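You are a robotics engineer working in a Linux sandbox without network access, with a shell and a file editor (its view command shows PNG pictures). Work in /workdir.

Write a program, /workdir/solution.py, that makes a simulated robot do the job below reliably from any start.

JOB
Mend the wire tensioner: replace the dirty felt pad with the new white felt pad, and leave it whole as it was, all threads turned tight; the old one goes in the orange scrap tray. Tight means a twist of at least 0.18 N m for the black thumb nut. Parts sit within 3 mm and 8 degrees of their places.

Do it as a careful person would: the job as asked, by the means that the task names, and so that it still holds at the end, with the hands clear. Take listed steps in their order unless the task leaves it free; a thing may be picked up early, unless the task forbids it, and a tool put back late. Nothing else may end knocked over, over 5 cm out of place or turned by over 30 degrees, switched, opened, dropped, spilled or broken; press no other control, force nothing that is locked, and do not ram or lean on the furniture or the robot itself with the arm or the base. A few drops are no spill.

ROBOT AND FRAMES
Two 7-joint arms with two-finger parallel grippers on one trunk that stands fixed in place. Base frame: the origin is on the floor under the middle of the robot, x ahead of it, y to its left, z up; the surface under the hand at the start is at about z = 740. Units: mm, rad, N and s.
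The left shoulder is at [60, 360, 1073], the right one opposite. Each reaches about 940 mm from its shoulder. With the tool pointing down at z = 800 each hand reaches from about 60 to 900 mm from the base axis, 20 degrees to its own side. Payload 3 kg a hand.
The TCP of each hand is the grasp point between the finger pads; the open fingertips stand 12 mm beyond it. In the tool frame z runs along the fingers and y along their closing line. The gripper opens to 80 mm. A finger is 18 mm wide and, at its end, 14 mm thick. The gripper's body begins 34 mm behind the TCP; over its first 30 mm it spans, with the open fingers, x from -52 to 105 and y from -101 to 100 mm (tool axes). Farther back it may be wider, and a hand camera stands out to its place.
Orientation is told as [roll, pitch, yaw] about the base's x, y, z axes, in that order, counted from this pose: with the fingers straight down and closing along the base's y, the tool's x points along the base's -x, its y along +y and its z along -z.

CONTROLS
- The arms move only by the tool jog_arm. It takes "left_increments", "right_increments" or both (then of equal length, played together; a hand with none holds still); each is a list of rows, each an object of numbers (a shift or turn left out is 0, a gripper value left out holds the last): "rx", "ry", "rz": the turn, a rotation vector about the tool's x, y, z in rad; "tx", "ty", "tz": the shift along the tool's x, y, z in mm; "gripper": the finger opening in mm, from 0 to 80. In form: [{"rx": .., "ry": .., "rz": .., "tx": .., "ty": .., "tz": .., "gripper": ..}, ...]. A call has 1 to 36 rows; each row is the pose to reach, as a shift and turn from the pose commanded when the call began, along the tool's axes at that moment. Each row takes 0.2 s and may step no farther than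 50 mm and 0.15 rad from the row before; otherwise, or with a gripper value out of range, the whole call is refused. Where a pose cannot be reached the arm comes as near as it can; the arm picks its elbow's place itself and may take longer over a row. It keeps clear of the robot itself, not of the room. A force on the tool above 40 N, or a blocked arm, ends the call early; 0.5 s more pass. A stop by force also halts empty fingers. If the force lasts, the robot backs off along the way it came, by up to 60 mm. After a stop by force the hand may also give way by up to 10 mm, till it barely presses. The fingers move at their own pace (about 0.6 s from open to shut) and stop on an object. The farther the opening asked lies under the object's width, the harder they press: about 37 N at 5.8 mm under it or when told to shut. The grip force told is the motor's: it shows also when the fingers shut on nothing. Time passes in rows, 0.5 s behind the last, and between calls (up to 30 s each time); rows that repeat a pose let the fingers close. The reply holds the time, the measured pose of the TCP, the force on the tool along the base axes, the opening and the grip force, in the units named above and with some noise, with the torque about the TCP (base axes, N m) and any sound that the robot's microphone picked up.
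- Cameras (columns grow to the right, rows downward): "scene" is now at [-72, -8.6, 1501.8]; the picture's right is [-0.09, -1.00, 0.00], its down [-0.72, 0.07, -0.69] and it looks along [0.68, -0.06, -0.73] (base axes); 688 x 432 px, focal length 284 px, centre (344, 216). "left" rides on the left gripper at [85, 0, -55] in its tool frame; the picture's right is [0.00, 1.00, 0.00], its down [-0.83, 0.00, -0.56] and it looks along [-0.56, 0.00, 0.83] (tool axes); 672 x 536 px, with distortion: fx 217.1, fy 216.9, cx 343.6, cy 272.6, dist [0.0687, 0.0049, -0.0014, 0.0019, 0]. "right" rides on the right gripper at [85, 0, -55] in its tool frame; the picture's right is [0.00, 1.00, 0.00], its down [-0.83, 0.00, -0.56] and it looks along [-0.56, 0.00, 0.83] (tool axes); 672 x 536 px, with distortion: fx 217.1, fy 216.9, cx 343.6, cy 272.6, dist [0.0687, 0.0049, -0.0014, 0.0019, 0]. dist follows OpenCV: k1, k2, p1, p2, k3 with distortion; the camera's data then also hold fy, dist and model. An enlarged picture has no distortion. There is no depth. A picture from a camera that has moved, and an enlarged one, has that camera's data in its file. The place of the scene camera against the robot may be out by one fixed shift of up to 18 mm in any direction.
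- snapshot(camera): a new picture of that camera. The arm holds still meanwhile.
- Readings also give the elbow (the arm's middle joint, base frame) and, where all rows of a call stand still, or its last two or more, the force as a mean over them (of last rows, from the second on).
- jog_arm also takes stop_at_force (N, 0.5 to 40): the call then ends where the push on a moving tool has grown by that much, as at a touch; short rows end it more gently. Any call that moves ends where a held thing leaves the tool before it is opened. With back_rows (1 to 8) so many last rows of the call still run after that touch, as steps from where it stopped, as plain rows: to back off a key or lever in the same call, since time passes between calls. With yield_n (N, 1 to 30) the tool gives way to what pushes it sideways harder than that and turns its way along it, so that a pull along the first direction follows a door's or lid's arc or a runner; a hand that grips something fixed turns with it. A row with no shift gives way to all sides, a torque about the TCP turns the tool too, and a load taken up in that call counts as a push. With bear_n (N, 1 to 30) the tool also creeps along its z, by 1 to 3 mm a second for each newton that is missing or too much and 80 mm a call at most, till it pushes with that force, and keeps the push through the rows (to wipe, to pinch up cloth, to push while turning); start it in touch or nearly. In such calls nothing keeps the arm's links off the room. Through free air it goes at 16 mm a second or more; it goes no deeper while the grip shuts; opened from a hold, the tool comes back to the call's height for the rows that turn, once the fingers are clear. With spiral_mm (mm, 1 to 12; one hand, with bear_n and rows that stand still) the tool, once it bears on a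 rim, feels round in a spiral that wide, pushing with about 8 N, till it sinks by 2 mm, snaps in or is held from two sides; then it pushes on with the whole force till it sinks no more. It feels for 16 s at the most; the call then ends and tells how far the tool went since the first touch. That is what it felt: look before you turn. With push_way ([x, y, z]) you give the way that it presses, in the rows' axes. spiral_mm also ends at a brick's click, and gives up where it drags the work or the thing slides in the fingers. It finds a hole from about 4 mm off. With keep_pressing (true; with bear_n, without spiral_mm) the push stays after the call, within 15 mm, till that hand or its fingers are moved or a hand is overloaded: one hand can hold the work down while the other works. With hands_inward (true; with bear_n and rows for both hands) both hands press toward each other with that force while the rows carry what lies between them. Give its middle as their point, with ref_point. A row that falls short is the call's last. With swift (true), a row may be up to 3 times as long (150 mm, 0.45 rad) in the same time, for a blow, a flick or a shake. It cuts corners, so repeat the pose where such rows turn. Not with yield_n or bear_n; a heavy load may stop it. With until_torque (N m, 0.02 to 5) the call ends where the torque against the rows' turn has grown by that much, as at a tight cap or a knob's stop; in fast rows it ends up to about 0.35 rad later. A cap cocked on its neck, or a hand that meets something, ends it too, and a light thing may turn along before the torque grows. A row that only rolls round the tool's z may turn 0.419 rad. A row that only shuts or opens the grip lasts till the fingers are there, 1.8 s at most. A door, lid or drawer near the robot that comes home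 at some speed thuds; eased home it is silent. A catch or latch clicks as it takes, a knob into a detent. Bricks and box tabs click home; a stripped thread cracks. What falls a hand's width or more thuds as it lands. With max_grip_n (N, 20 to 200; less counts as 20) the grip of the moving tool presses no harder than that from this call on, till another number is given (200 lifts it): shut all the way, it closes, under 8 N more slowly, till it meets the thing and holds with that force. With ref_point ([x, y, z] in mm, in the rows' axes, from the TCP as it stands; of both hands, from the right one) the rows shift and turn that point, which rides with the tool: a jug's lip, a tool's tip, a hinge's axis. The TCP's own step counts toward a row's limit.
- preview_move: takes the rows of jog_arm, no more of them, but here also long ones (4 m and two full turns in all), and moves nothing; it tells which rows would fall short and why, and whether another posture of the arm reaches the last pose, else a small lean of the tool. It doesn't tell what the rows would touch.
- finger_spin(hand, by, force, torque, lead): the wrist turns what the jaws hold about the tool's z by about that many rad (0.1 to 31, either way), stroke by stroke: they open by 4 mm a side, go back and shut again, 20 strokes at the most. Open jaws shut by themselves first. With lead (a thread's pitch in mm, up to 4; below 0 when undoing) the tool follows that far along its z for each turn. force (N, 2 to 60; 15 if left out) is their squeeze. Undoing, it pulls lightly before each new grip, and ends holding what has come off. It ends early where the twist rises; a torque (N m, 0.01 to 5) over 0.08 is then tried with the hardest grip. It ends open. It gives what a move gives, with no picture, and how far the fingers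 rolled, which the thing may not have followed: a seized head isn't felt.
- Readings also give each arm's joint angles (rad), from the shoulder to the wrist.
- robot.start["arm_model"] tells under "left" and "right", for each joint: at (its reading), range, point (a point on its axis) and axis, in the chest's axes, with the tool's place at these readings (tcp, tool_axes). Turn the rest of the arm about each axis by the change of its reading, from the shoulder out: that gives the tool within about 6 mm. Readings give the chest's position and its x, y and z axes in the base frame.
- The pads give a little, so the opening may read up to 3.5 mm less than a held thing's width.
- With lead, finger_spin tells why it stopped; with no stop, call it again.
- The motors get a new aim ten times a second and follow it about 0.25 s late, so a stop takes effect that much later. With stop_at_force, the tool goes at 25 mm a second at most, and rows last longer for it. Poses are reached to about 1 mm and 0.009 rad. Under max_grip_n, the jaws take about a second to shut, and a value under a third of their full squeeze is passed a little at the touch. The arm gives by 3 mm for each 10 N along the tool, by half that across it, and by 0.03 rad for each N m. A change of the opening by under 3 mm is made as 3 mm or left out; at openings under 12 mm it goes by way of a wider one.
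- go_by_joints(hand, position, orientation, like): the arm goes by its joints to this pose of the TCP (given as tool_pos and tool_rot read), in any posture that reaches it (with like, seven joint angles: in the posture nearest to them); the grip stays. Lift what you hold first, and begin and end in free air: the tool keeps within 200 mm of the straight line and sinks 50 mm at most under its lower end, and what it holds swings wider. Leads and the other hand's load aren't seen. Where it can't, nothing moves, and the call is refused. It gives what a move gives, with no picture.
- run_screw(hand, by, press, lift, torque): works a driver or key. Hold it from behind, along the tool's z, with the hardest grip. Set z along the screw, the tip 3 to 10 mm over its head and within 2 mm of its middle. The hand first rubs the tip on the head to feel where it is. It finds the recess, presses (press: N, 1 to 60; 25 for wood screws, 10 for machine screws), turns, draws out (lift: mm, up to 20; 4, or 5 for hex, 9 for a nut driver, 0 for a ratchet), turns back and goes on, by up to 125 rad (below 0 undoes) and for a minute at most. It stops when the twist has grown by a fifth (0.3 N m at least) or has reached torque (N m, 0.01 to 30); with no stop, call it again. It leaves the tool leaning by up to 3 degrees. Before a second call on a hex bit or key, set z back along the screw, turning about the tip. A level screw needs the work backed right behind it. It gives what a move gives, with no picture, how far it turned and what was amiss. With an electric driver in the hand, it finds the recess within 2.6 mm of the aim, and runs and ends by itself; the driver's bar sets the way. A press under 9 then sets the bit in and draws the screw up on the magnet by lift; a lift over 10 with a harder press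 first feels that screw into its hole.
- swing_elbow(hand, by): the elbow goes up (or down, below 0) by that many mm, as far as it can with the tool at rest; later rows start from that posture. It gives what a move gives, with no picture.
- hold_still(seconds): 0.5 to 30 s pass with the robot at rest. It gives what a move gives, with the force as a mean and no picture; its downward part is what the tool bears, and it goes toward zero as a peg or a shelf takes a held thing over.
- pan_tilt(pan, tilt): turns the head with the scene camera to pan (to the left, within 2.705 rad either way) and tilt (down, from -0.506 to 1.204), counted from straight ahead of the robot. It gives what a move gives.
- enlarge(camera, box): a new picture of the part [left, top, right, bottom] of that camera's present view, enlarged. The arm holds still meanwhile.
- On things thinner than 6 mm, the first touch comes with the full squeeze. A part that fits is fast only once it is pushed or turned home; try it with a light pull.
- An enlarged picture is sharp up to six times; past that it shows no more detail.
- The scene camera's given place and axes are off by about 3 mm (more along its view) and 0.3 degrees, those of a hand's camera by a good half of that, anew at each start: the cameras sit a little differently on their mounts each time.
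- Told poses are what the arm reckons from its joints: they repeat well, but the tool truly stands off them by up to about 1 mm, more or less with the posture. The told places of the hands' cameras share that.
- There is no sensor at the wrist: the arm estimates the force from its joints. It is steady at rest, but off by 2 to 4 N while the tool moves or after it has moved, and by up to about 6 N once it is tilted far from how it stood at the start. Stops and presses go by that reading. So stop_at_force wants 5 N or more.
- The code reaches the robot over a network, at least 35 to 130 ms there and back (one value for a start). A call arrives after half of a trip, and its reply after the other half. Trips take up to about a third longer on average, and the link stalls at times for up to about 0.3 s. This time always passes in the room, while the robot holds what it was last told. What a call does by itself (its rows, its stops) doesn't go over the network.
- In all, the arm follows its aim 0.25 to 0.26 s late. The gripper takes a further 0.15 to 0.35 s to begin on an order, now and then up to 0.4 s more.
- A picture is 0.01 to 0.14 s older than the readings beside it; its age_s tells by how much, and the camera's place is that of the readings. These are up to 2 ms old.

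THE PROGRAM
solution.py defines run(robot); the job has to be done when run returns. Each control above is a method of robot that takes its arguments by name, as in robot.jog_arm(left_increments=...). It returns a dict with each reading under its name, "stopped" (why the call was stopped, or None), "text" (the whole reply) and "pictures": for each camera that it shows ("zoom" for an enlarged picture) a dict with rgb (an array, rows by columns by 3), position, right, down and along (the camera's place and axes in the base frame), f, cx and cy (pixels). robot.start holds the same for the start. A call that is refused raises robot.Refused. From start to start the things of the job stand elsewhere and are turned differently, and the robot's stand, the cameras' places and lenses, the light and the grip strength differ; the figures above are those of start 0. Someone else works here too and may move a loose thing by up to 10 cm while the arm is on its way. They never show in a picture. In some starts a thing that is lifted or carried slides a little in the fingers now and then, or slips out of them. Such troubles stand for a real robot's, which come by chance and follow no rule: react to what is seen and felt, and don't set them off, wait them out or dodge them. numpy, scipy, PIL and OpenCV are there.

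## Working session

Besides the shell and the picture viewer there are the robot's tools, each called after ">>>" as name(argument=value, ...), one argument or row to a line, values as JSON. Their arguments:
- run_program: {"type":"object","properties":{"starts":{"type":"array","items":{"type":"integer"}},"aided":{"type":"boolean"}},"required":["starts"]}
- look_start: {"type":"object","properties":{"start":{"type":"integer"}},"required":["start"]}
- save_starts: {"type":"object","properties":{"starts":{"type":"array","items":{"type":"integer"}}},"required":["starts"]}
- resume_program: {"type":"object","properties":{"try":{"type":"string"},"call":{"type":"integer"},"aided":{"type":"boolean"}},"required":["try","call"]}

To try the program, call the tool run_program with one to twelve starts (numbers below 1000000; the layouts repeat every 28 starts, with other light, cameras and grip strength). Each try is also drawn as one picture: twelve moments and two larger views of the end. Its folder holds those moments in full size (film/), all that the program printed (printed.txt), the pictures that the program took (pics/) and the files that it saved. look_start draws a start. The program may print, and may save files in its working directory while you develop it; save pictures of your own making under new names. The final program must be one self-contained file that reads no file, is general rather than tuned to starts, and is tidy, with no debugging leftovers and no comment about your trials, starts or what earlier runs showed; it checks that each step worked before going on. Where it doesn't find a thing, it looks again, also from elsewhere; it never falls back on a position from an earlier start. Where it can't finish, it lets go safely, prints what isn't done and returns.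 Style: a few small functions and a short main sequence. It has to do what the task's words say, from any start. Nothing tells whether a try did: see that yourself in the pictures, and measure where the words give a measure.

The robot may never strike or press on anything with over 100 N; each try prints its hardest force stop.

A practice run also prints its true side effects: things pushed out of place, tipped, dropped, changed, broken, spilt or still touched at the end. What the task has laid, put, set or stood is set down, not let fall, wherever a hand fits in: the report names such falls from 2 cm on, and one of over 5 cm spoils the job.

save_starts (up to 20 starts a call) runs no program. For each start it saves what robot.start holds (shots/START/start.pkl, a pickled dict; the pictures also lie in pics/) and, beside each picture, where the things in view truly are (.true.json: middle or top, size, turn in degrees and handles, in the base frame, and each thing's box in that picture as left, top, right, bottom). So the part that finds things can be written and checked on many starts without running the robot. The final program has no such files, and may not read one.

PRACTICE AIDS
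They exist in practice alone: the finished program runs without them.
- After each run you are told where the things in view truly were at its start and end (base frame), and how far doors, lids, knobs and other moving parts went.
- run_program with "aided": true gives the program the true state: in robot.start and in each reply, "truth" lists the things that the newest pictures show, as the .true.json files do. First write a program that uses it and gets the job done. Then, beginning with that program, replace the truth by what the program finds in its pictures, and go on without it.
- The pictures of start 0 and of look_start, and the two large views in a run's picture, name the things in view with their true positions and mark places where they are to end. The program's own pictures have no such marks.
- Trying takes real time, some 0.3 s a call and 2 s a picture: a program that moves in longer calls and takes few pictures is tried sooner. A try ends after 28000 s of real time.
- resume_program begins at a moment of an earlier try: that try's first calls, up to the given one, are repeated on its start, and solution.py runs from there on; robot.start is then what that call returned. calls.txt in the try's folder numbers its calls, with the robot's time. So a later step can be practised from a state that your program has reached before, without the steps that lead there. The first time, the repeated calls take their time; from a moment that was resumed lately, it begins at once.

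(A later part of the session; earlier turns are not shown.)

>>> run_program(
  starts=[13,14,15,16,17,18,19,20,21,22,29,34],
  aided=true,
)

```text
start 13: the program ran to its end; ended at 652 s after 209 calls; force stops 0; side effects: none; picture: runs/016_start13/film.png
truly, at the start (base frame, mm): tensioner plate middle [712.0, -120.0, 777.0], turned -47.0 degrees; pink wear disc middle [685.0, -91.0, 770.0], turned -47.0 degrees; white felt pad middle [730.0, 184.0, 750.0], turned -76.0 degrees; brass pressure disc middle [685.0, -91.0, 787.0], turned -47.0 degrees; red spring bush middle [685.0, -91.0, 799.0], turned -47.0 degrees; large wire pulley middle [743.0, -130.0, 774.0], turned -47.0 degrees; small wire pulley middle [749.0, -186.0, 774.0], turned -47.0 degrees; black thumb nut middle [685.0, -91.0, 813.0], turned -47.0 degrees; blue axle cap middle [743.0, -130.0, 788.0], turned -47.0 degrees; blue axle cap middle [749.0, -186.0, 788.0], turned -47.0 degrees; dirty felt pad middle [685.0, -91.0, 778.0], turned -47.0 degrees; orange scrap tray top [686.0, -306.0, 744.0], turned -89.0 degrees; spares board middle [730.0, 184.0, 743.0], turned -76.0 degrees; orange scrap tray middle [686.0, -306.0, 751.0], turned -89.0 degrees; tensioner leaflet middle [969.0, -49.0, 873.0], turned -92.0 degrees
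truly, at the end (base frame, mm): tensioner plate middle [712.0, -120.0, 777.0], turned -47.0 degrees; pink wear disc middle [685.0, -91.0, 770.0], turned -47.0 degrees; white felt pad middle [685.0, -91.0, 778.0], turned -85.0 degrees; brass pressure disc middle [685.0, -91.0, 787.0], turned -46.0 degrees; red spring bush middle [685.0, -91.0, 799.0], turned -47.0 degrees; large wire pulley middle [743.0, -129.0, 774.0], turned -47.0 degrees; small wire pulley middle [749.0, -185.0, 774.0], turned -47.0 degrees; black thumb nut middle [685.0, -91.0, 813.0], turned -63.0 degrees; blue axle cap middle [743.0, -129.0, 788.0], turned -47.0 degrees; blue axle cap middle [749.0, -185.0, 788.0], turned -47.0 degrees; dirty felt pad middle [686.0, -305.0, 748.0], turned -36.0 degrees; orange scrap tray top [686.0, -306.0, 744.0], turned -89.0 degrees; orange scrap tray middle [686.0, -306.0, 751.0], turned -89.0 degrees; spares board middle [730.0, 184.0, 743.0], turned -76.0 degrees
[#209] Done.

start 14: the program ran to its end; ended at 656 s after 203 calls; force stops 0; side effects: none; picture: runs/016_start14/film.png
truly, at the start (base frame, mm): tensioner plate middle [547.0, 29.0, 777.0], turned -73.0 degrees; pink wear disc middle [535.0, 67.0, 770.0], turned -73.0 degrees; white felt pad middle [603.0, 279.0, 750.0], turned -90.0 degrees; brass pressure disc middle [535.0, 67.0, 787.0], turned -73.0 degrees; red spring bush middle [535.0, 67.0, 799.0], turned -73.0 degrees; large wire pulley middle [570.0, 7.0, 774.0], turned -73.0 degrees; small wire pulley middle [551.0, -46.0, 774.0], turned -73.0 degrees; black thumb nut middle [535.0, 67.0, 813.0], turned -73.0 degrees; blue axle cap middle [570.0, 7.0, 788.0], turned -73.0 degrees; blue axle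 cap middle [551.0, -46.0, 788.0], turned -73.0 degrees; dirty felt pad middle [535.0, 67.0, 778.0], turned -73.0 degrees; orange scrap tray top [644.0, -196.0, 744.0], turned -91.0 degrees; spares board middle [603.0, 279.0, 743.0], turned -90.0 degrees; orange scrap tray middle [644.0, -196.0, 751.0], turned -91.0 degrees
truly, at the end (base frame, mm): tensioner plate middle [545.0, 30.0, 777.0], turned -72.0 degrees; pink wear disc middle [533.0, 68.0, 770.0], turned -72.0 degrees; white felt pad middle [533.0, 68.0, 778.0], turned -119.0 degrees; brass pressure disc middle [533.0, 68.0, 787.0], turned -72.0 degrees; red spring bush middle [533.0, 68.0, 799.0], turned -72.0 degrees; large wire pulley middle [569.0, 9.0, 774.0], turned -72.0 degrees; small wire pulley middle [551.0, -45.0, 774.0], turned -72.0 degrees; black thumb nut middle [533.0, 68.0, 813.0], turned -110.0 degrees; blue axle cap middle [569.0, 9.0, 788.0], turned -72.0 degrees; blue axle cap middle [550.0, -45.0, 788.0], turned -72.0 degrees; dirty felt pad middle [646.0, -196.0, 748.0], turned -42.0 degrees; orange scrap tray top [644.0, -196.0, 744.0], turned -91.0 degrees; spares board middle [603.0, 279.0, 743.0], turned -90.0 degrees; orange scrap tray middle [644.0, -196.0, 751.0], turned -91.0 degrees; blue work t-shirt middle [868.0, -341.0, 786.0], its own corners (two of the hem, then the upper outer ends) [[967.0, -384.0, 742.0], [935.0, -366.0, 741.0], [965.0, -302.0, 770.0], [965.0, -316.0, 744.0]], the middle of its top edge [810.0, -319.0, 818.0], 12% lying open
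[#203] Done.

start 15: the program ran to its end; ended at 670 s after 207 calls; force stops 0; side effects: none; picture: runs/016_start15/film.png
truly, at the start (base frame, mm): tensioner plate middle [755.0, 34.0, 777.0], turned -63.0 degrees; pink wear disc middle [737.0, 69.0, 770.0], turned -63.0 degrees; white felt pad middle [782.0, 359.0, 750.0], turned -79.0 degrees; brass pressure disc middle [737.0, 69.0, 787.0], turned -63.0 degrees; red spring bush middle [737.0, 69.0, 799.0], turned -63.0 degrees; large wire pulley middle [782.0, 16.0, 774.0], turned -63.0 degrees; small wire pulley middle [773.0, -39.0, 774.0], turned -63.0 degrees; black thumb nut middle [737.0, 69.0, 813.0], turned -63.0 degrees; blue axle cap middle [782.0, 16.0, 788.0], turned -63.0 degrees; blue axle cap middle [773.0, -39.0, 788.0], turned -63.0 degrees; dirty felt pad middle [737.0, 69.0, 778.0], turned -63.0 degrees; orange scrap tray top [741.0, -189.0, 744.0], turned -77.0 degrees; orange scrap tray middle [741.0, -189.0, 751.0], turned -77.0 degrees
truly, at the end (base frame, mm): tensioner plate middle [754.0, 35.0, 777.0], turned -62.0 degrees; pink wear disc middle [736.0, 70.0, 770.0], turned -62.0 degrees; white felt pad middle [736.0, 70.0, 778.0], turned -108.0 degrees; brass pressure disc middle [736.0, 70.0, 787.0], turned -63.0 degrees; red spring bush middle [736.0, 70.0, 799.0], turned -63.0 degrees; large wire pulley middle [781.0, 17.0, 774.0], turned -62.0 degrees; small wire pulley middle [772.0, -38.0, 774.0], turned -62.0 degrees; black thumb nut middle [736.0, 70.0, 813.0], turned -73.0 degrees; blue axle cap middle [781.0, 17.0, 788.0], turned -62.0 degrees; blue axle cap middle [772.0, -38.0, 788.0], turned -62.0 degrees; dirty felt pad middle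 [743.0, -188.0, 748.0], turned -39.0 degrees; orange scrap tray top [742.0, -189.0, 744.0], turned -77.0 degrees; spares board middle [782.0, 359.0, 743.0], turned -79.0 degrees; orange scrap tray middle [742.0, -189.0, 751.0], turned -77.0 degrees
[#207] Done.

start 16: the program ran to its end; ended at 656 s after 202 calls; force stops 0; side effects: none; picture: runs/016_start16/film.png
truly, at the start (base frame, mm): tensioner plate middle [635.0, 35.0, 777.0], turned -71.0 degrees; pink wear disc middle [622.0, 72.0, 770.0], turned -71.0 degrees; white felt pad middle [685.0, 261.0, 750.0], turned -90.0 degrees; brass pressure disc middle [622.0, 72.0, 787.0], turned -71.0 degrees; red spring bush middle [622.0, 72.0, 799.0], turned -71.0 degrees; large wire pulley middle [659.0, 13.0, 774.0], turned -71.0 degrees; small wire pulley middle [641.0, -40.0, 774.0], turned -71.0 degrees; black thumb nut middle [622.0, 72.0, 813.0], turned -71.0 degrees; blue axle cap middle [659.0, 13.0, 788.0], turned -71.0 degrees; blue axle cap middle [641.0, -40.0, 788.0], turned -71.0 degrees; dirty felt pad middle [622.0, 72.0, 778.0], turned -71.0 degrees; orange scrap tray top [672.0, -287.0, 744.0], turned -76.0 degrees; orange scrap tray middle [672.0, -287.0, 751.0], turned -76.0 degrees; spares board middle [685.0, 261.0, 743.0], turned -90.0 degrees; tensioner leaflet middle [906.0, 9.0, 873.0], turned -84.0 degrees
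truly, at the end (base frame, mm): tensioner plate middle [634.0, 35.0, 777.0], turned -71.0 degrees; pink wear disc middle [622.0, 72.0, 770.0], turned -71.0 degrees; white felt pad middle [622.0, 73.0, 778.0], turned -120.0 degrees; brass pressure disc middle [621.0, 73.0, 787.0], turned -71.0 degrees; red spring bush middle [622.0, 72.0, 799.0], turned -71.0 degrees; large wire pulley middle [658.0, 14.0, 774.0], turned -71.0 degrees; small wire pulley middle [641.0, -40.0, 774.0], turned -71.0 degrees; black thumb nut middle [622.0, 73.0, 813.0], turned -88.0 degrees; blue axle cap middle [659.0, 14.0, 788.0], turned -71.0 degrees; blue axle cap middle [641.0, -40.0, 788.0], turned -71.0 degrees; dirty felt pad middle [673.0, -290.0, 748.0], turned -39.0 degrees; orange scrap tray top [672.0, -287.0, 744.0], turned -76.0 degrees; orange scrap tray middle [672.0, -287.0, 751.0], turned -76.0 degrees; spares board middle [685.0, 261.0, 743.0], turned -90.0 degrees
[#202] Done.

start 17: the program ran to its end; ended at 306 s after 81 calls; force stops 0; side effects: none; picture: runs/016_start17/film.png
truly, at the start (base frame, mm): tensioner plate middle [545.0, -12.0, 777.0], turned -69.0 degrees; pink wear disc middle [531.0, 25.0, 770.0], turned -69.0 degrees; white felt pad middle [610.0, 183.0, 750.0], turned -90.0 degrees; brass pressure disc middle [531.0, 25.0, 787.0], turned -69.0 degrees; red spring bush middle [531.0, 25.0, 799.0], turned -69.0 degrees; large wire pulley middle [570.0, -33.0, 774.0], turned -69.0 degrees; small wire pulley middle [554.0, -87.0, 774.0], turned -69.0 degrees; black thumb nut middle [531.0, 25.0, 813.0], turned -69.0 degrees; blue axle cap middle [570.0, -33.0, 788.0], turned -69.0 degrees; blue axle cap middle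 [554.0, -87.0, 788.0], turned -69.0 degrees; dirty felt pad middle [531.0, 25.0, 778.0], turned -69.0 degrees; orange scrap tray top [586.0, -335.0, 744.0], turned -104.0 degrees; orange scrap tray middle [586.0, -335.0, 751.0], turned -104.0 degrees; spares board middle [610.0, 183.0, 743.0], turned -90.0 degrees; tensioner leaflet middle [860.0, -53.0, 873.0], turned -91.0 degrees; blue work t-shirt middle [868.0, -441.0, 786.0], its own corners (two of the hem, then the upper outer ends) [[967.0, -484.0, 742.0], [935.0, -466.0, 741.0], [965.0, -402.0, 770.0], [965.0, -416.0, 744.0]], the middle of its top edge [810.0, -419.0, 818.0], 12% lying open
truly, at the end (base frame, mm): tensioner plate middle [545.0, -12.0, 777.0], turned -69.0 degrees; pink wear disc middle [531.0, 25.0, 770.0], turned -69.0 degrees; white felt pad middle [610.0, 183.0, 750.0], turned -90.0 degrees; brass pressure disc middle [475.0, 208.0, 744.0], turned -39.0 degrees; red spring bush middle [432.0, 105.0, 747.0], turned -39.0 degrees; large wire pulley middle [570.0, -33.0, 774.0], turned -69.0 degrees; small wire pulley middle [554.0, -87.0, 774.0], turned -69.0 degrees; black thumb nut middle [432.0, -2.0, 747.0], turned -32.0 degrees; blue axle cap middle [570.0, -33.0, 788.0], turned -69.0 degrees; blue axle cap middle [554.0, -87.0, 788.0], turned -69.0 degrees; dirty felt pad middle [531.0, 25.0, 778.0], turned -69.0 degrees; orange scrap tray top [586.0, -335.0, 744.0], turned -104.0 degrees; orange scrap tray middle [586.0, -335.0, 751.0], turned -104.0 degrees; spares board middle [610.0, 183.0, 743.0], turned -90.0 degrees; blue work t-shirt middle [868.0, -441.0, 786.0], its own corners (two of the hem, then the upper outer ends) [[967.0, -484.0, 742.0], [935.0, -466.0, 741.0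], [965.0, -402.0, 770.0], [965.0, -416.0, 744.0]], the middle of its top edge [810.0, -419.0, 818.0], 12% lying open
Traceback (most recent call last):
  File "solution.py", line 966, in run
    _core_run(_Spy(robot))
    ~~~~~~~~~^^^^^^^^^^^^^
  File "solution.py", line 900, in run
    busy.rest()
    ~~~~~~~~~^^
  File "solution.py", line 554, in rest
    self.travel(flat(480, 420 * self.outward, BENCH + 260), 0.0)
    ~~~~~~~~~~~^^^^^^^^^^^^^^^^^^^^^^^^^^^^^^^^^^^^^^^^^^^^^^^^^
  File "solution.py", line 455, in travel
    self.go(flat(*target[:2], max(target[2], CARRY_HEIGHT)), yaw)
    ~~~~~~~^^^^^^^^^^^^^^^^^^^^^^^^^^^^^^^^^^^^^^^^^^^^^^^^^^^^^^
  File "solution.py", line 438, in go
    raise Trouble(f"the {self.side} hand did not reach {np.round(target)}: {stopped}")
<run_path>.Trouble: the left hand did not reach [ 480.  420. 1000.]: stopped in row 2 (left hand): the arm was blocked; the commanded pose is now the measured one

start 18: the program ran to its end; ended at 650 s after 205 calls; force stops 0; side effects: none; picture: runs/016_start18/film.png
truly, at the start (base frame, mm): tensioner plate middle [611.0, -30.0, 777.0], turned -51.0 degrees; pink wear disc middle [586.0, 1.0, 770.0], turned -51.0 degrees; white felt pad middle [593.0, 215.0, 750.0], turned -83.0 degrees; brass pressure disc middle [586.0, 1.0, 787.0], turned -51.0 degrees; red spring bush middle [586.0, 1.0, 799.0], turned -51.0 degrees; large wire pulley middle [641.0, -42.0, 774.0], turned -51.0 degrees; small wire pulley middle [642.0, -98.0, 774.0], turned -51.0 degrees; black thumb nut middle [586.0, 1.0, 813.0], turned -51.0 degrees; blue axle cap middle [641.0, -42.0, 788.0], turned -51.0 degrees; blue axle cap middle [642.0, -98.0, 788.0], turned -51.0 degrees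; dirty felt pad middle [586.0, 1.0, 778.0], turned -51.0 degrees; orange scrap tray top [606.0, -267.0, 744.0], turned -115.0 degrees; orange scrap tray middle [606.0, -267.0, 751.0], turned -115.0 degrees; spares board middle [593.0, 215.0, 743.0], turned -83.0 degrees; tensioner leaflet middle [865.0, -38.0, 873.0], turned -92.0 degrees
truly, at the end (base frame, mm): tensioner plate middle [610.0, -30.0, 777.0], turned -51.0 degrees; pink wear disc middle [585.0, 1.0, 770.0], turned -51.0 degrees; white felt pad middle [585.0, 1.0, 778.0], turned -90.0 degrees; brass pressure disc middle [585.0, 1.0, 787.0], turned -51.0 degrees; red spring bush middle [585.0, 2.0, 799.0], turned -51.0 degrees; large wire pulley middle [640.0, -42.0, 774.0], turned -51.0 degrees; small wire pulley middle [642.0, -98.0, 774.0], turned -51.0 degrees; black thumb nut middle [585.0, 1.0, 813.0], turned -71.0 degrees; blue axle cap middle [640.0, -42.0, 788.0], turned -51.0 degrees; blue axle cap middle [642.0, -98.0, 788.0], turned -51.0 degrees; dirty felt pad middle [609.0, -268.0, 748.0], turned -44.0 degrees; orange scrap tray top [606.0, -267.0, 744.0], turned -115.0 degrees; orange scrap tray middle [606.0, -267.0, 751.0], turned -115.0 degrees; spares board middle [593.0, 215.0, 743.0], turned -83.0 degrees; blue work t-shirt middle [869.0, -391.0, 786.0], its own corners (two of the hem, then the upper outer ends) [[967.0, -434.0, 742.0], [935.0, -416.0, 741.0], [966.0, -351.0, 770.0], [965.0, -366.0, 744.0]], the middle of its top edge [810.0, -369.0, 818.0], 12% lying open
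[#205] Done.

start 19: the program ran to its end; ended at 649 s after 205 calls; force stops 0; side effects: none; picture: runs/016_start19/film.png
truly, at the start (base frame, mm): tensioner plate middle [551.0, -20.0, 777.0], turned -129.0 degrees; pink wear disc middle [576.0, 11.0, 770.0], turned -129.0 degrees; white felt pad middle [621.0, 309.0, 750.0], turned -90.0 degrees; brass pressure disc middle [576.0, 11.0, 787.0], turned -129.0 degrees; red spring bush middle [576.0, 11.0, 799.0], turned -129.0 degrees; large wire pulley middle [545.0, -52.0, 774.0], turned -129.0 degrees; small wire pulley middle [491.0, -65.0, 774.0], turned -129.0 degrees; black thumb nut middle [576.0, 11.0, 813.0], turned -129.0 degrees; blue axle cap middle [545.0, -52.0, 788.0], turned -129.0 degrees; blue axle cap middle [491.0, -65.0, 788.0], turned -129.0 degrees; dirty felt pad middle [576.0, 11.0, 778.0], turned -129.0 degrees; orange scrap tray top [642.0, -249.0, 744.0], turned -76.0 degrees; spares board middle [621.0, 309.0, 743.0], turned -90.0 degrees; orange scrap tray middle [642.0, -249.0, 751.0], turned -76.0 degrees; tensioner leaflet middle [858.0, 52.0, 873.0], turned -96.0 degrees; blue work t-shirt middle [869.0, -341.0, 786.0], its own corners (two of the hem, then the upper outer ends) [[967.0, -384.0, 742.0], [935.0, -366.0, 741.0], [966.0, -301.0, 770.0], [965.0, -316.0, 744.0]], the middle of its top edge [810.0, -319.0, 818.0], 12% lying open
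truly, at the end (base frame, mm): tensioner plate middle [550.0, -19.0, 777.0], turned -129.0 degrees; pink wear disc middle [576.0, 11.0, 770.0], turned -129.0 degrees; white felt pad middle [576.0, 11.0, 778.0], turned -82.0 degrees; brass pressure disc middle [575.0, 12.0, 787.0], turned -129.0 degrees; red spring bush middle [575.0, 11.0, 799.0], turned -129.0 degrees; large wire pulley middle [545.0, -51.0, 774.0], turned -129.0 degrees; small wire pulley middle [491.0, -65.0, 774.0], turned -129.0 degrees; black thumb nut middle [575.0, 12.0, 813.0], turned -155.0 degrees; blue axle cap middle [545.0, -51.0, 788.0], turned -129.0 degrees; blue axle cap middle [490.0, -65.0, 788.0], turned -129.0 degrees; dirty felt pad middle [643.0, -248.0, 748.0], turned -137.0 degrees; orange scrap tray top [642.0, -249.0, 744.0], turned -76.0 degrees; spares board middle [621.0, 309.0, 743.0], turned -90.0 degrees; orange scrap tray middle [642.0, -249.0, 751.0], turned -76.0 degrees; blue work t-shirt middle [869.0, -341.0, 786.0], its own corners (two of the hem, then the upper outer ends) [[967.0, -384.0, 742.0], [935.0, -366.0, 741.0], [966.0, -301.0, 770.0], [965.0, -316.0, 744.0]], the middle of its top edge [810.0, -319.0, 818.0], 12% lying open
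[#205] Done.

start 20: the program ran to its end; ended at 668 s after 211 calls; force stops 0; side effects: none; picture: runs/016_start20/film.png
truly, at the start (base frame, mm): tensioner plate middle [558.0, -14.0, 777.0], turned -84.0 degrees; pink wear disc middle [553.0, 25.0, 770.0], turned -84.0 degrees; white felt pad middle [666.0, 194.0, 750.0], turned -94.0 degrees; brass pressure disc middle [553.0, 25.0, 787.0], turned -84.0 degrees; red spring bush middle [553.0, 25.0, 799.0], turned -84.0 degrees; large wire pulley middle [577.0, -40.0, 774.0], turned -84.0 degrees; small wire pulley middle [548.0, -89.0, 774.0], turned -84.0 degrees; black thumb nut middle [553.0, 25.0, 813.0], turned -84.0 degrees; blue axle cap middle [577.0, -40.0, 788.0], turned -84.0 degrees; blue axle cap middle [548.0, -89.0, 788.0], turned -84.0 degrees; dirty felt pad middle [553.0, 25.0, 778.0], turned -84.0 degrees; orange scrap tray top [670.0, -342.0, 744.0], turned -90.0 degrees; spares board middle [666.0, 194.0, 743.0], turned -94.0 degrees; orange scrap tray middle [670.0, -342.0, 751.0], turned -90.0 degrees; blue work t-shirt middle [918.0, -441.0, 786.0], its own corners (two of the hem, then the upper outer ends) [[1017.0, -484.0, 742.0], [985.0, -466.0, 741.0], [1015.0, -402.0, 770.0], [1015.0, -416.0, 744.0]], the middle of its top edge [860.0, -419.0, 818.0], 12% lying open; tensioner leaflet middle [903.0, -40.0, 873.0], turned -88.0 degrees
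truly, at the end (base frame, mm): tensioner plate middle [557.0, -14.0, 777.0], turned -83.0 degrees; pink wear disc middle [553.0, 26.0, 770.0], turned -83.0 degrees; white felt pad middle [552.0, 26.0, 778.0], turned -146.0 degrees; brass pressure disc middle [553.0, 26.0, 787.0], turned -14.0 degrees; red spring bush middle [552.0, 26.0, 799.0], turned -81.0 degrees; large wire pulley middle [576.0, -40.0, 774.0], turned -83.0 degrees; small wire pulley middle [548.0, -88.0, 774.0], turned -83.0 degrees; black thumb nut middle [552.0, 26.0, 813.0], turned -96.0 degrees; blue axle cap middle [576.0, -40.0, 788.0], turned -83.0 degrees; blue axle cap middle [548.0, -88.0, 788.0], turned -83.0 degrees; dirty felt pad middle [672.0, -341.0, 748.0], turned -36.0 degrees; orange scrap tray top [670.0, -342.0, 744.0], turned -90.0 degrees; orange scrap tray middle [670.0, -342.0, 751.0], turned -90.0 degrees; spares board middle [666.0, 194.0, 743.0], turned -94.0 degrees
[#211] Done.

start 21: the program ran to its end; ended at 709 s after 226 calls; force stops 0; side effects: none; picture: runs/016_start21/film.png
truly, at the start (base frame, mm): tensioner plate middle [636.0, 9.0, 777.0], turned -65.0 degrees; pink wear disc middle [619.0, 45.0, 770.0], turned -65.0 degrees; white felt pad middle [713.0, 297.0, 750.0], turned -99.0 degrees; brass pressure disc middle [619.0, 45.0, 787.0], turned -65.0 degrees; red spring bush middle [619.0, 45.0, 799.0], turned -65.0 degrees; large wire pulley middle [662.0, -10.0, 774.0], turned -65.0 degrees; small wire pulley middle [650.0, -65.0, 774.0], turned -65.0 degrees; black thumb nut middle [619.0, 45.0, 813.0], turned -65.0 degrees; blue axle cap middle [662.0, -10.0, 788.0], turned -65.0 degrees; blue axle cap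 middle [650.0, -65.0, 788.0], turned -65.0 degrees; dirty felt pad middle [619.0, 45.0, 778.0], turned -65.0 degrees; orange scrap tray top [690.0, -199.0, 744.0], turned -87.0 degrees; orange scrap tray middle [690.0, -199.0, 751.0], turned -87.0 degrees; spares board middle [713.0, 297.0, 743.0], turned -99.0 degrees
truly, at the end (base frame, mm): tensioner plate middle [635.0, 9.0, 777.0], turned -65.0 degrees; pink wear disc middle [619.0, 45.0, 770.0], turned -65.0 degrees; white felt pad middle [618.0, 45.0, 778.0], turned -114.0 degrees; brass pressure disc middle [619.0, 45.0, 787.0], turned -60.0 degrees; red spring bush middle [618.0, 45.0, 799.0], turned -65.0 degrees; large wire pulley middle [662.0, -10.0, 774.0], turned -65.0 degrees; small wire pulley middle [650.0, -65.0, 774.0], turned -65.0 degrees; black thumb nut middle [618.0, 45.0, 813.0], turned 107.0 degrees; blue axle cap middle [662.0, -10.0, 788.0], turned -65.0 degrees; blue axle cap middle [650.0, -65.0, 788.0], turned -65.0 degrees; dirty felt pad middle [692.0, -202.0, 748.0], turned -42.0 degrees; orange scrap tray top [690.0, -199.0, 744.0], turned -87.0 degrees; spares board middle [713.0, 297.0, 743.0], turned -99.0 degrees; orange scrap tray middle [690.0, -199.0, 751.0], turned -87.0 degrees
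[#183] screw_on, black thumb nut: the black thumb nut is not in the left hand
[#226] Done.

start 22: the program ran to its end; ended at 698 s after 243 calls; force stops 0; side effects: none; picture: runs/016_start22/film.png
truly, at the start (base frame, mm): tensioner plate middle [633.0, -94.0, 777.0], turned -115.0 degrees; pink wear disc middle [650.0, -58.0, 770.0], turned -115.0 degrees; white felt pad middle [627.0, 124.0, 750.0], turned -100.0 degrees; brass pressure disc middle [650.0, -58.0, 787.0], turned -115.0 degrees; red spring bush middle [650.0, -58.0, 799.0], turned -115.0 degrees; large wire pulley middle [635.0, -127.0, 774.0], turned -115.0 degrees; small wire pulley middle [585.0, -153.0, 774.0], turned -115.0 degrees; black thumb nut middle [650.0, -58.0, 813.0], turned -115.0 degrees; blue axle cap middle [635.0, -127.0, 788.0], turned -115.0 degrees; blue axle cap middle [585.0, -153.0, 788.0], turned -115.0 degrees; dirty felt pad middle [650.0, -58.0, 778.0], turned -115.0 degrees; orange scrap tray top [585.0, -386.0, 744.0], turned -58.0 degrees; orange scrap tray middle [585.0, -386.0, 751.0], turned -58.0 degrees; spares board middle [627.0, 124.0, 743.0], turned -100.0 degrees; tensioner leaflet middle [865.0, -87.0, 873.0], turned -86.0 degrees; blue work t-shirt middle [868.0, -491.0, 786.0], its own corners (two of the hem, then the upper outer ends) [[967.0, -534.0, 742.0], [935.0, -516.0, 741.0], [965.0, -452.0, 770.0], [965.0, -466.0, 744.0]], the middle of its top edge [810.0, -469.0, 818.0], 12% lying open
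truly, at the end (base frame, mm): tensioner plate middle [633.0, -94.0, 777.0], turned -115.0 degrees; pink wear disc middle [651.0, -58.0, 770.0], turned -116.0 degrees; white felt pad middle [651.0, -58.0, 778.0], turned -78.0 degrees; brass pressure disc middle [651.0, -58.0, 787.0], turned -127.0 degrees; red spring bush middle [651.0, -58.0, 799.0], turned -116.0 degrees; large wire pulley middle [636.0, -126.0, 774.0], turned -115.0 degrees; small wire pulley middle [586.0, -153.0, 774.0], turned -115.0 degrees; black thumb nut middle [650.0, -58.0, 813.0], turned -147.0 degrees; blue axle cap middle [636.0, -126.0, 788.0], turned -115.0 degrees; blue axle cap middle [586.0, -153.0, 788.0], turned -115.0 degrees; dirty felt pad middle [588.0, -389.0, 748.0], turned -138.0 degrees; orange scrap tray top [585.0, -386.0, 744.0], turned -58.0 degrees; orange scrap tray middle [585.0, -386.0, 751.0], turned -58.0 degrees; spares board middle [627.0, 124.0, 743.0], turned -100.0 degrees; blue work t-shirt middle [868.0, -491.0, 786.0], its own corners (two of the hem, then the upper outer ends) [[967.0, -534.0, 742.0], [935.0, -516.0, 741.0], [965.0, -452.0, 770.0], [965.0, -466.0, 744.0]], the middle of its top edge [810.0, -469.0, 818.0], 12% lying open
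[#243] Done.

start 29: the program ran to its end; ended at 670 s after 210 calls; force stops 0; side effects: none; picture: runs/016_start29/film.png
truly, at the start (base frame, mm): tensioner plate middle [544.0, -65.0, 777.0], turned -80.0 degrees; pink wear disc middle [537.0, -26.0, 770.0], turned -80.0 degrees; white felt pad middle [666.0, 248.0, 750.0], turned -92.0 degrees; brass pressure disc middle [537.0, -26.0, 787.0], turned -80.0 degrees; red spring bush middle [537.0, -26.0, 799.0], turned -80.0 degrees; large wire pulley middle [564.0, -90.0, 774.0], turned -80.0 degrees; small wire pulley middle [539.0, -140.0, 774.0], turned -80.0 degrees; black thumb nut middle [537.0, -26.0, 813.0], turned -80.0 degrees; blue axle cap middle [564.0, -90.0, 788.0], turned -80.0 degrees; blue axle cap middle [539.0, -140.0, 788.0], turned -80.0 degrees; dirty felt pad middle [537.0, -26.0, 778.0], turned -80.0 degrees; orange scrap tray top [650.0, -284.0, 744.0], turned -96.0 degrees; orange scrap tray middle [650.0, -284.0, 751.0], turned -96.0 degrees; spares board middle [666.0, 248.0, 743.0], turned -92.0 degrees
truly, at the end (base frame, mm): tensioner plate middle [543.0, -65.0, 777.0], turned -80.0 degrees; pink wear disc middle [536.0, -26.0, 770.0], turned -80.0 degrees; white felt pad middle [536.0, -25.0, 778.0], turned -129.0 degrees; brass pressure disc middle [536.0, -26.0, 787.0], turned -79.0 degrees; red spring bush middle [536.0, -26.0, 799.0], turned -74.0 degrees; large wire pulley middle [564.0, -89.0, 774.0], turned -80.0 degrees; small wire pulley middle [539.0, -140.0, 774.0], turned -80.0 degrees; black thumb nut middle [536.0, -25.0, 813.0], turned -93.0 degrees; blue axle cap middle [564.0, -89.0, 788.0], turned -80.0 degrees; blue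 axle cap middle [539.0, -140.0, 788.0], turned -80.0 degrees; dirty felt pad middle [654.0, -288.0, 748.0], turned -42.0 degrees; orange scrap tray top [651.0, -284.0, 744.0], turned -96.0 degrees; orange scrap tray middle [651.0, -284.0, 751.0], turned -96.0 degrees; spares board middle [666.0, 248.0, 743.0], turned -92.0 degrees
[#210] Done.

start 34: the program ran to its end; ended at 666 s after 205 calls; force stops 0; side effects: none; picture: runs/016_start34/film.png
truly, at the start (base frame, mm): tensioner plate middle [756.0, 73.0, 777.0], turned -31.0 degrees; pink wear disc middle [722.0, 94.0, 770.0], turned -31.0 degrees; white felt pad middle [755.0, 277.0, 750.0], turned -76.0 degrees; brass pressure disc middle [722.0, 94.0, 787.0], turned -31.0 degrees; red spring bush middle [722.0, 94.0, 799.0], turned -31.0 degrees; large wire pulley middle [789.0, 72.0, 774.0], turned -31.0 degrees; small wire pulley middle [810.0, 20.0, 774.0], turned -31.0 degrees; black thumb nut middle [722.0, 94.0, 813.0], turned -31.0 degrees; blue axle cap middle [789.0, 72.0, 788.0], turned -31.0 degrees; blue axle cap middle [810.0, 20.0, 788.0], turned -31.0 degrees; dirty felt pad middle [722.0, 94.0, 778.0], turned -31.0 degrees; orange scrap tray top [787.0, -223.0, 744.0], turned -71.0 degrees; spares board middle [755.0, 277.0, 743.0], turned -76.0 degrees; orange scrap tray middle [787.0, -223.0, 751.0], turned -71.0 degrees
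truly, at the end (base frame, mm): tensioner plate middle [755.0, 74.0, 777.0], turned -31.0 degrees; pink wear disc middle [721.0, 94.0, 770.0], turned -31.0 degrees; white felt pad middle [721.0, 94.0, 778.0], turned -91.0 degrees; brass pressure disc middle [721.0, 94.0, 787.0], turned -32.0 degrees; red spring bush middle [721.0, 94.0, 799.0], turned -32.0 degrees; large wire pulley middle [788.0, 73.0, 774.0], turned -31.0 degrees; small wire pulley middle [808.0, 21.0, 774.0], turned -31.0 degrees; black thumb nut middle [721.0, 94.0, 813.0], turned -55.0 degrees; blue axle cap middle [788.0, 73.0, 788.0], turned -31.0 degrees; blue axle cap middle [809.0, 21.0, 788.0], turned -31.0 degrees; dirty felt pad middle [788.0, -223.0, 748.0], turned -33.0 degrees; orange scrap tray top [787.0, -223.0, 744.0], turned -71.0 degrees; spares board middle [755.0, 277.0, 743.0], turned -76.0 degrees; orange scrap tray middle [787.0, -223.0, 751.0], turned -71.0 degrees
[#205] Done.
```

```bash
cd /workdir; tail -12 runs/016_start17/log.txt | cut -c1-250; echo; awk '/#180 /,/#196 /' runs/016_start21/log.txt | cut -c1-230; echo; grep -n " NO " runs/016_start*/log.txt | cut -c1-200 | head -40
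```

```text
  #71 291.9 jog_ lower<set_down<take_off l [476.1, 208.9, 754.0] y0.0 gap 33.1 g31.5 {'stop_at_force': 5.0} STOP  18 (left hand): the force on the tool changed by as much as was asked 
  #72 293.2 jog_ lower<set_down<take_off l [475.7, 208.4, 753.9] y0.0 gap 33.1 g31.8 {'stop_at_force': 5.0} STOP  4 (left hand): the force on the tool changed by as much as was asked; 
  #73 294.4 jog_ open<set_down<take_off l [475.4, 208.2, 753.9] y0.0 gap 44.1 g0.1   
  #74 295.6 jog_ go<rise<set_down<take_off l [475.7, 208.2, 778.5] y0.002 gap 44.1 g0.0   
  #75 297.3 jog_ go<rise<travel<find_at l [475.4, 209.0, 850.1] y0.002 gap 44.1 g0.1   
  #76 298.2 jog_ go<travel<find_at<take_off l [476.1, 208.0, 850.3] y0.002 gap 44.1 g0.0   
  #77 301.2 jog_ lower<travel<find_at<take_off l [475.4, 207.9, 799.1] y0.002 gap 44.1 g0.1 {'stop_at_force': 7.0}  
  #78 301.2 enla zoom<find_at<take_off l [475.4, 207.9, 799.1] y0.002 gap 44.1 g0.1   
     part brass pressure disc ok [475.5  208.08 739.35] d[ 0.08 -0.17 -0.65] tilt 0.0 share 1.00 col 1.00 TRUE [475.0, 208.0, 744.0] tilt 0 z[740.0, 749.0]
  #79 302.8 jog_ go<rise<rest l [476.2, 208.2, 849.8] y0.002 gap 44.1 g0.0   
  #80 305.1 jog_ go<travel<rest l [479.8, 401.7, 985.7] y0.0 gap 44.1 g0.0  STOP  9 (left hand): the arm was blocked;  ['the left forearm leant on something, up to 24 N', 'stops so far: 1']
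  #81 306.0 jog_ go<travel<rest l [479.6, 404.1, 987.4] y-0.002 gap 44.1 g0.0  STOP  2 (left hand): the arm was blocked;  ['the left forearm leant on something, up to 20 N', 'stops so far: 2']

  #180 484.1 jog_ lower<take_hold<fetch<screw_on l [521.3, 128.3, 754.7] y0.0 gap 42.3 g0.1 {'stop_at_force': 7.0}  
  #181 484.1 enla zoom<take_hold<fetch<screw_on l [521.3, 128.3, 754.7] y0.0 gap 42.3 g0.1   
     part black thumb nut ok [520.79 128.09 740.11] d[-0.07  0.03 -0.11] tilt 0.0 share 0.99 col 1.00 TRUE [522.0, 128.0, 747.0] tilt 0 z[740.0, 754.0]
  #182 485.8 jog_ grip<take_hold<fetch<screw_on l [521.3, 128.2, 754.3] y0.0 gap 24.9 g34.3 {'max_grip_n': 35}  
  #183 487.4 jog_ go<rise<fetch<screw_on l [520.9, 128.0, 814.0] y0.002 gap 9.9 g0.1  STOP  5 (left hand): the held thing left the tool;  
>> screw_on, black thumb nut: the black thumb nut is not in the left hand
  #184 489.1 jog_ open<recover l [521.0, 127.8, 813.9] y0.002 gap 43.8 g0.0   
  #185 490.5 jog_ go<rise<recover l [520.8, 128.1, 850.2] y0.001 gap 43.8 g0.1   
  #186 491.5 jog_ go<travel<find_at<find l [520.8, 128.1, 850.1] y0.001 gap 43.8 g0.1   
  #187 494.5 jog_ lower<travel<find_at<find l [520.9, 127.9, 799.1] y0.002 gap 43.8 g0.0 {'stop_at_force': 7.0}  
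  #188 494.5 enla zoom<find_at<find<screw_on l [520.9, 127.9, 799.1] y0.002 gap 43.8 g0.0   
     part black thumb nut NO [512.95 129.8  739.91] d[-7.9   1.74 -0.31] tilt 0.0 share 0.10 col 0.35 TRUE [502.0, 122.0, 747.0] tilt 0 z[740.0, 754.0]
  #189 496.3 jog_ go<rise<travel<views l [520.8, 127.7, 850.6] y0.001 gap 43.8 g0.1   
  #190 497.7 jog_ go<travel<views<sightings l [521.2, 128.3, 939.2] y0.001 gap 43.8 g0.1   
  #191 497.7 snap look<views<sightings<find l [521.2, 128.3, 939.2] y0.001 gap 43.8 g0.1   
  #192 497.7 enla zoom<sightings<find<screw_on l [521.2, 128.3, 939.2] y0.001 gap 43.8 g0.1   
     part black thumb nut ok [501.71 121.86 741.34] d[-0.29 -0.14 -2.66] tilt 0.0 share 1.00 col 1.00 TRUE [502.0, 122.0, 747.0] tilt 0 z[740.0, 754.0]
  #193 499.5 jog_ go<travel<find_at<find l [501.5, 122.3, 850.3] y0.001 gap 43.8 g0.0   
  #194 502.3 jog_ lower<travel<find_at<find l [502.0, 121.4, 800.1] y0.002 gap 43.8 g0.1 {'stop_at_force': 7.0}  
  #195 502.3 enla zoom<find_at<find<screw_on l [502.0, 121.4, 800.1] y0.002 gap 43.8 g0.1   
     part black thumb nut ok [501.48 121.73 740.67] d[-0.23 -0.13 -0.67] tilt 0.0 share 1.00 col 1.00 TRUE [502.0, 122.0, 747.0] tilt 0 z[740.0, 754.0]
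  #196 503.5 jog_ go<align<take_hold<fetch l [501.9, 121.3, 800.2] y0.002 gap 43.8 g0.1   

runs/016_start13/log.txt:146:     part white felt pad NO [685.95 -89.89 836.36] d[0.   0.04 0.  ] tilt 0.5 share 0.16 col 0.74 TRUE [686.0, -90.0, 839.0] tilt 1 z[834.0, 844.0]
runs/016_start20/log.txt:163:     part brass pressure disc NO [532.73 210.   739.32] d[-0.04  0.15  0.  ] tilt 0.0 share 0.00 col 0.00 TRUE [478.0, 166.0, 744.0] tilt 0 z[740.0, 749.0]
runs/016_start20/log.txt:209:     part red spring bush NO [552.81  26.01 836.63] d[-0.02 -0.03  0.  ] tilt 0.5 share 0.09 col 1.00 TRUE [553.0, 26.0, 845.0] tilt 0 z[838.0, 852.0]
runs/016_start21/log.txt:229:     part black thumb nut NO [512.95 129.8  739.91] d[-7.9   1.74 -0.31] tilt 0.0 share 0.10 col 0.35 TRUE [502.0, 122.0, 747.0] tilt 0 z[740.0, 754.0]
runs/016_start22/log.txt:131:     part white felt pad NO [824.03  90.44 741.3 ] d[-9.97 -9.56 -2.7 ] tilt 0.0 share 0.26 col 1.00 TRUE [627.0, 124.0, 750.0] tilt 0 z[746.0, 755.0]
runs/016_start22/log.txt:133:     part white felt pad NO [ 823.51 -300.07  745.85] d[-0.49 -8.07  1.85] tilt 0.0 share 0.11 col 1.00 TRUE [627.0, 124.0, 750.0] tilt 0 z[746.0, 755.0]
runs/016_start22/log.txt:135:     part white felt pad NO [828.24   7.04 742.07] d[-7.76  3.04 -1.93] tilt 0.0 share 0.20 col 1.00 TRUE [627.0, 124.0, 750.0] tilt 0 z[746.0, 755.0]
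runs/016_start22/log.txt:137:     part white felt pad NO [823.63  53.57 742.46] d[-6.37  7.57 -1.54] tilt 0.0 share 0.17 col 0.93 TRUE [627.0, 124.0, 750.0] tilt 0 z[746.0, 755.0]
runs/016_start22/log.txt:173:     part brass pressure disc NO [506.43 -63.86 739.01] d[ 0.03 -0.08  0.  ] tilt 0.0 share 0.00 col 0.00 TRUE [432.0, -28.0, 745.0] tilt 0 z[740.0, 749.0]
runs/016_start22/log.txt:178:     part brass pressure disc NO [432.36 -29.1  743.27] d[ 0.36 -1.1  -0.73] tilt 0.0 share 0.30 col 1.00 TRUE [431.0, -27.0, 744.0] tilt 0 z[740.0, 749.0]
runs/016_start22/log.txt:180:     part brass pressure disc NO [667.08 -94.71 742.18] d[-4.92 -0.71 -1.82] tilt 0.0 share 0.22 col 1.00 TRUE [431.0, -27.0, 744.0] tilt 0 z[740.0, 749.0]
runs/016_start22/log.txt:182:     part brass pressure disc NO [ 571.98 -157.2   744.83] d[3.98 0.8  0.83] tilt 0.0 share 0.20 col 0.85 TRUE [431.0, -27.0, 744.0] tilt 0 z[740.0, 749.0]
runs/016_start22/log.txt:184:     part brass pressure disc NO [673.19 -20.89 742.48] d[-4.81 -0.89 -1.52] tilt 0.0 share 0.15 col 1.00 TRUE [431.0, -27.0, 744.0] tilt 0 z[740.0, 749.0]
runs/016_start22/log.txt:188:     part brass pressure disc NO [432.44 -26.54 743.8 ] d[ 0.44 -0.54 -0.2 ] tilt 0.0 share 0.47 col 1.00 TRUE [431.0, -27.0, 744.0] tilt 0 z[740.0, 749.0]
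runs/016_start22/log.txt:190:     part brass pressure disc NO [ 661.12 -105.24  743.08] d[-6.88 -1.24 -0.92] tilt 0.0 share 0.16 col 0.94 TRUE [431.0, -27.0, 744.0] tilt 0 z[740.0, 749.0]
runs/016_start22/log.txt:192:     part brass pressure disc NO [ 568.95 -155.95  743.43] d[ 0.95  4.05 -0.57] tilt 0.0 share 0.20 col 0.92 TRUE [431.0, -27.0, 744.0] tilt 0 z[740.0, 749.0]
runs/016_start22/log.txt:194:     part brass pressure disc NO [692.61 -38.48 742.9 ] d[-5.39  3.52 -1.1 ] tilt 0.0 share 0.21 col 1.00 TRUE [431.0, -27.0, 744.0] tilt 0 z[740.0, 749.0]
runs/016_start22/log.txt:198:     part brass pressure disc NO [ 624.74 -182.37  743.33] d[-3.26  1.63 -0.67] tilt 0.0 share 0.21 col 1.00 TRUE [431.0, -27.0, 744.0] tilt 0 z[740.0, 749.0]
runs/016_start22/log.txt:200:     part brass pressure disc NO [786.87  93.65 744.44] d[ 2.87 -0.35  0.44] tilt 0.0 share 0.27 col 0.06 TRUE [431.0, -27.0, 744.0] tilt 0 z[740.0, 749.0]
runs/016_start22/log.txt:202:     part brass pressure disc NO [668.41 -99.14 742.68] d[ 0.41 10.86 -1.32] tilt 0.0 share 0.14 col 0.69 TRUE [431.0, -27.0, 744.0] tilt 0 z[740.0, 749.0]
runs/016_start22/log.txt:204:     part brass pressure disc NO [ 566.74 -155.38  742.93] d[ 0.74  4.62 -1.07] tilt 0.0 share 0.17 col 0.89 TRUE [431.0, -27.0, 744.0] tilt 0 z[740.0, 749.0]
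```

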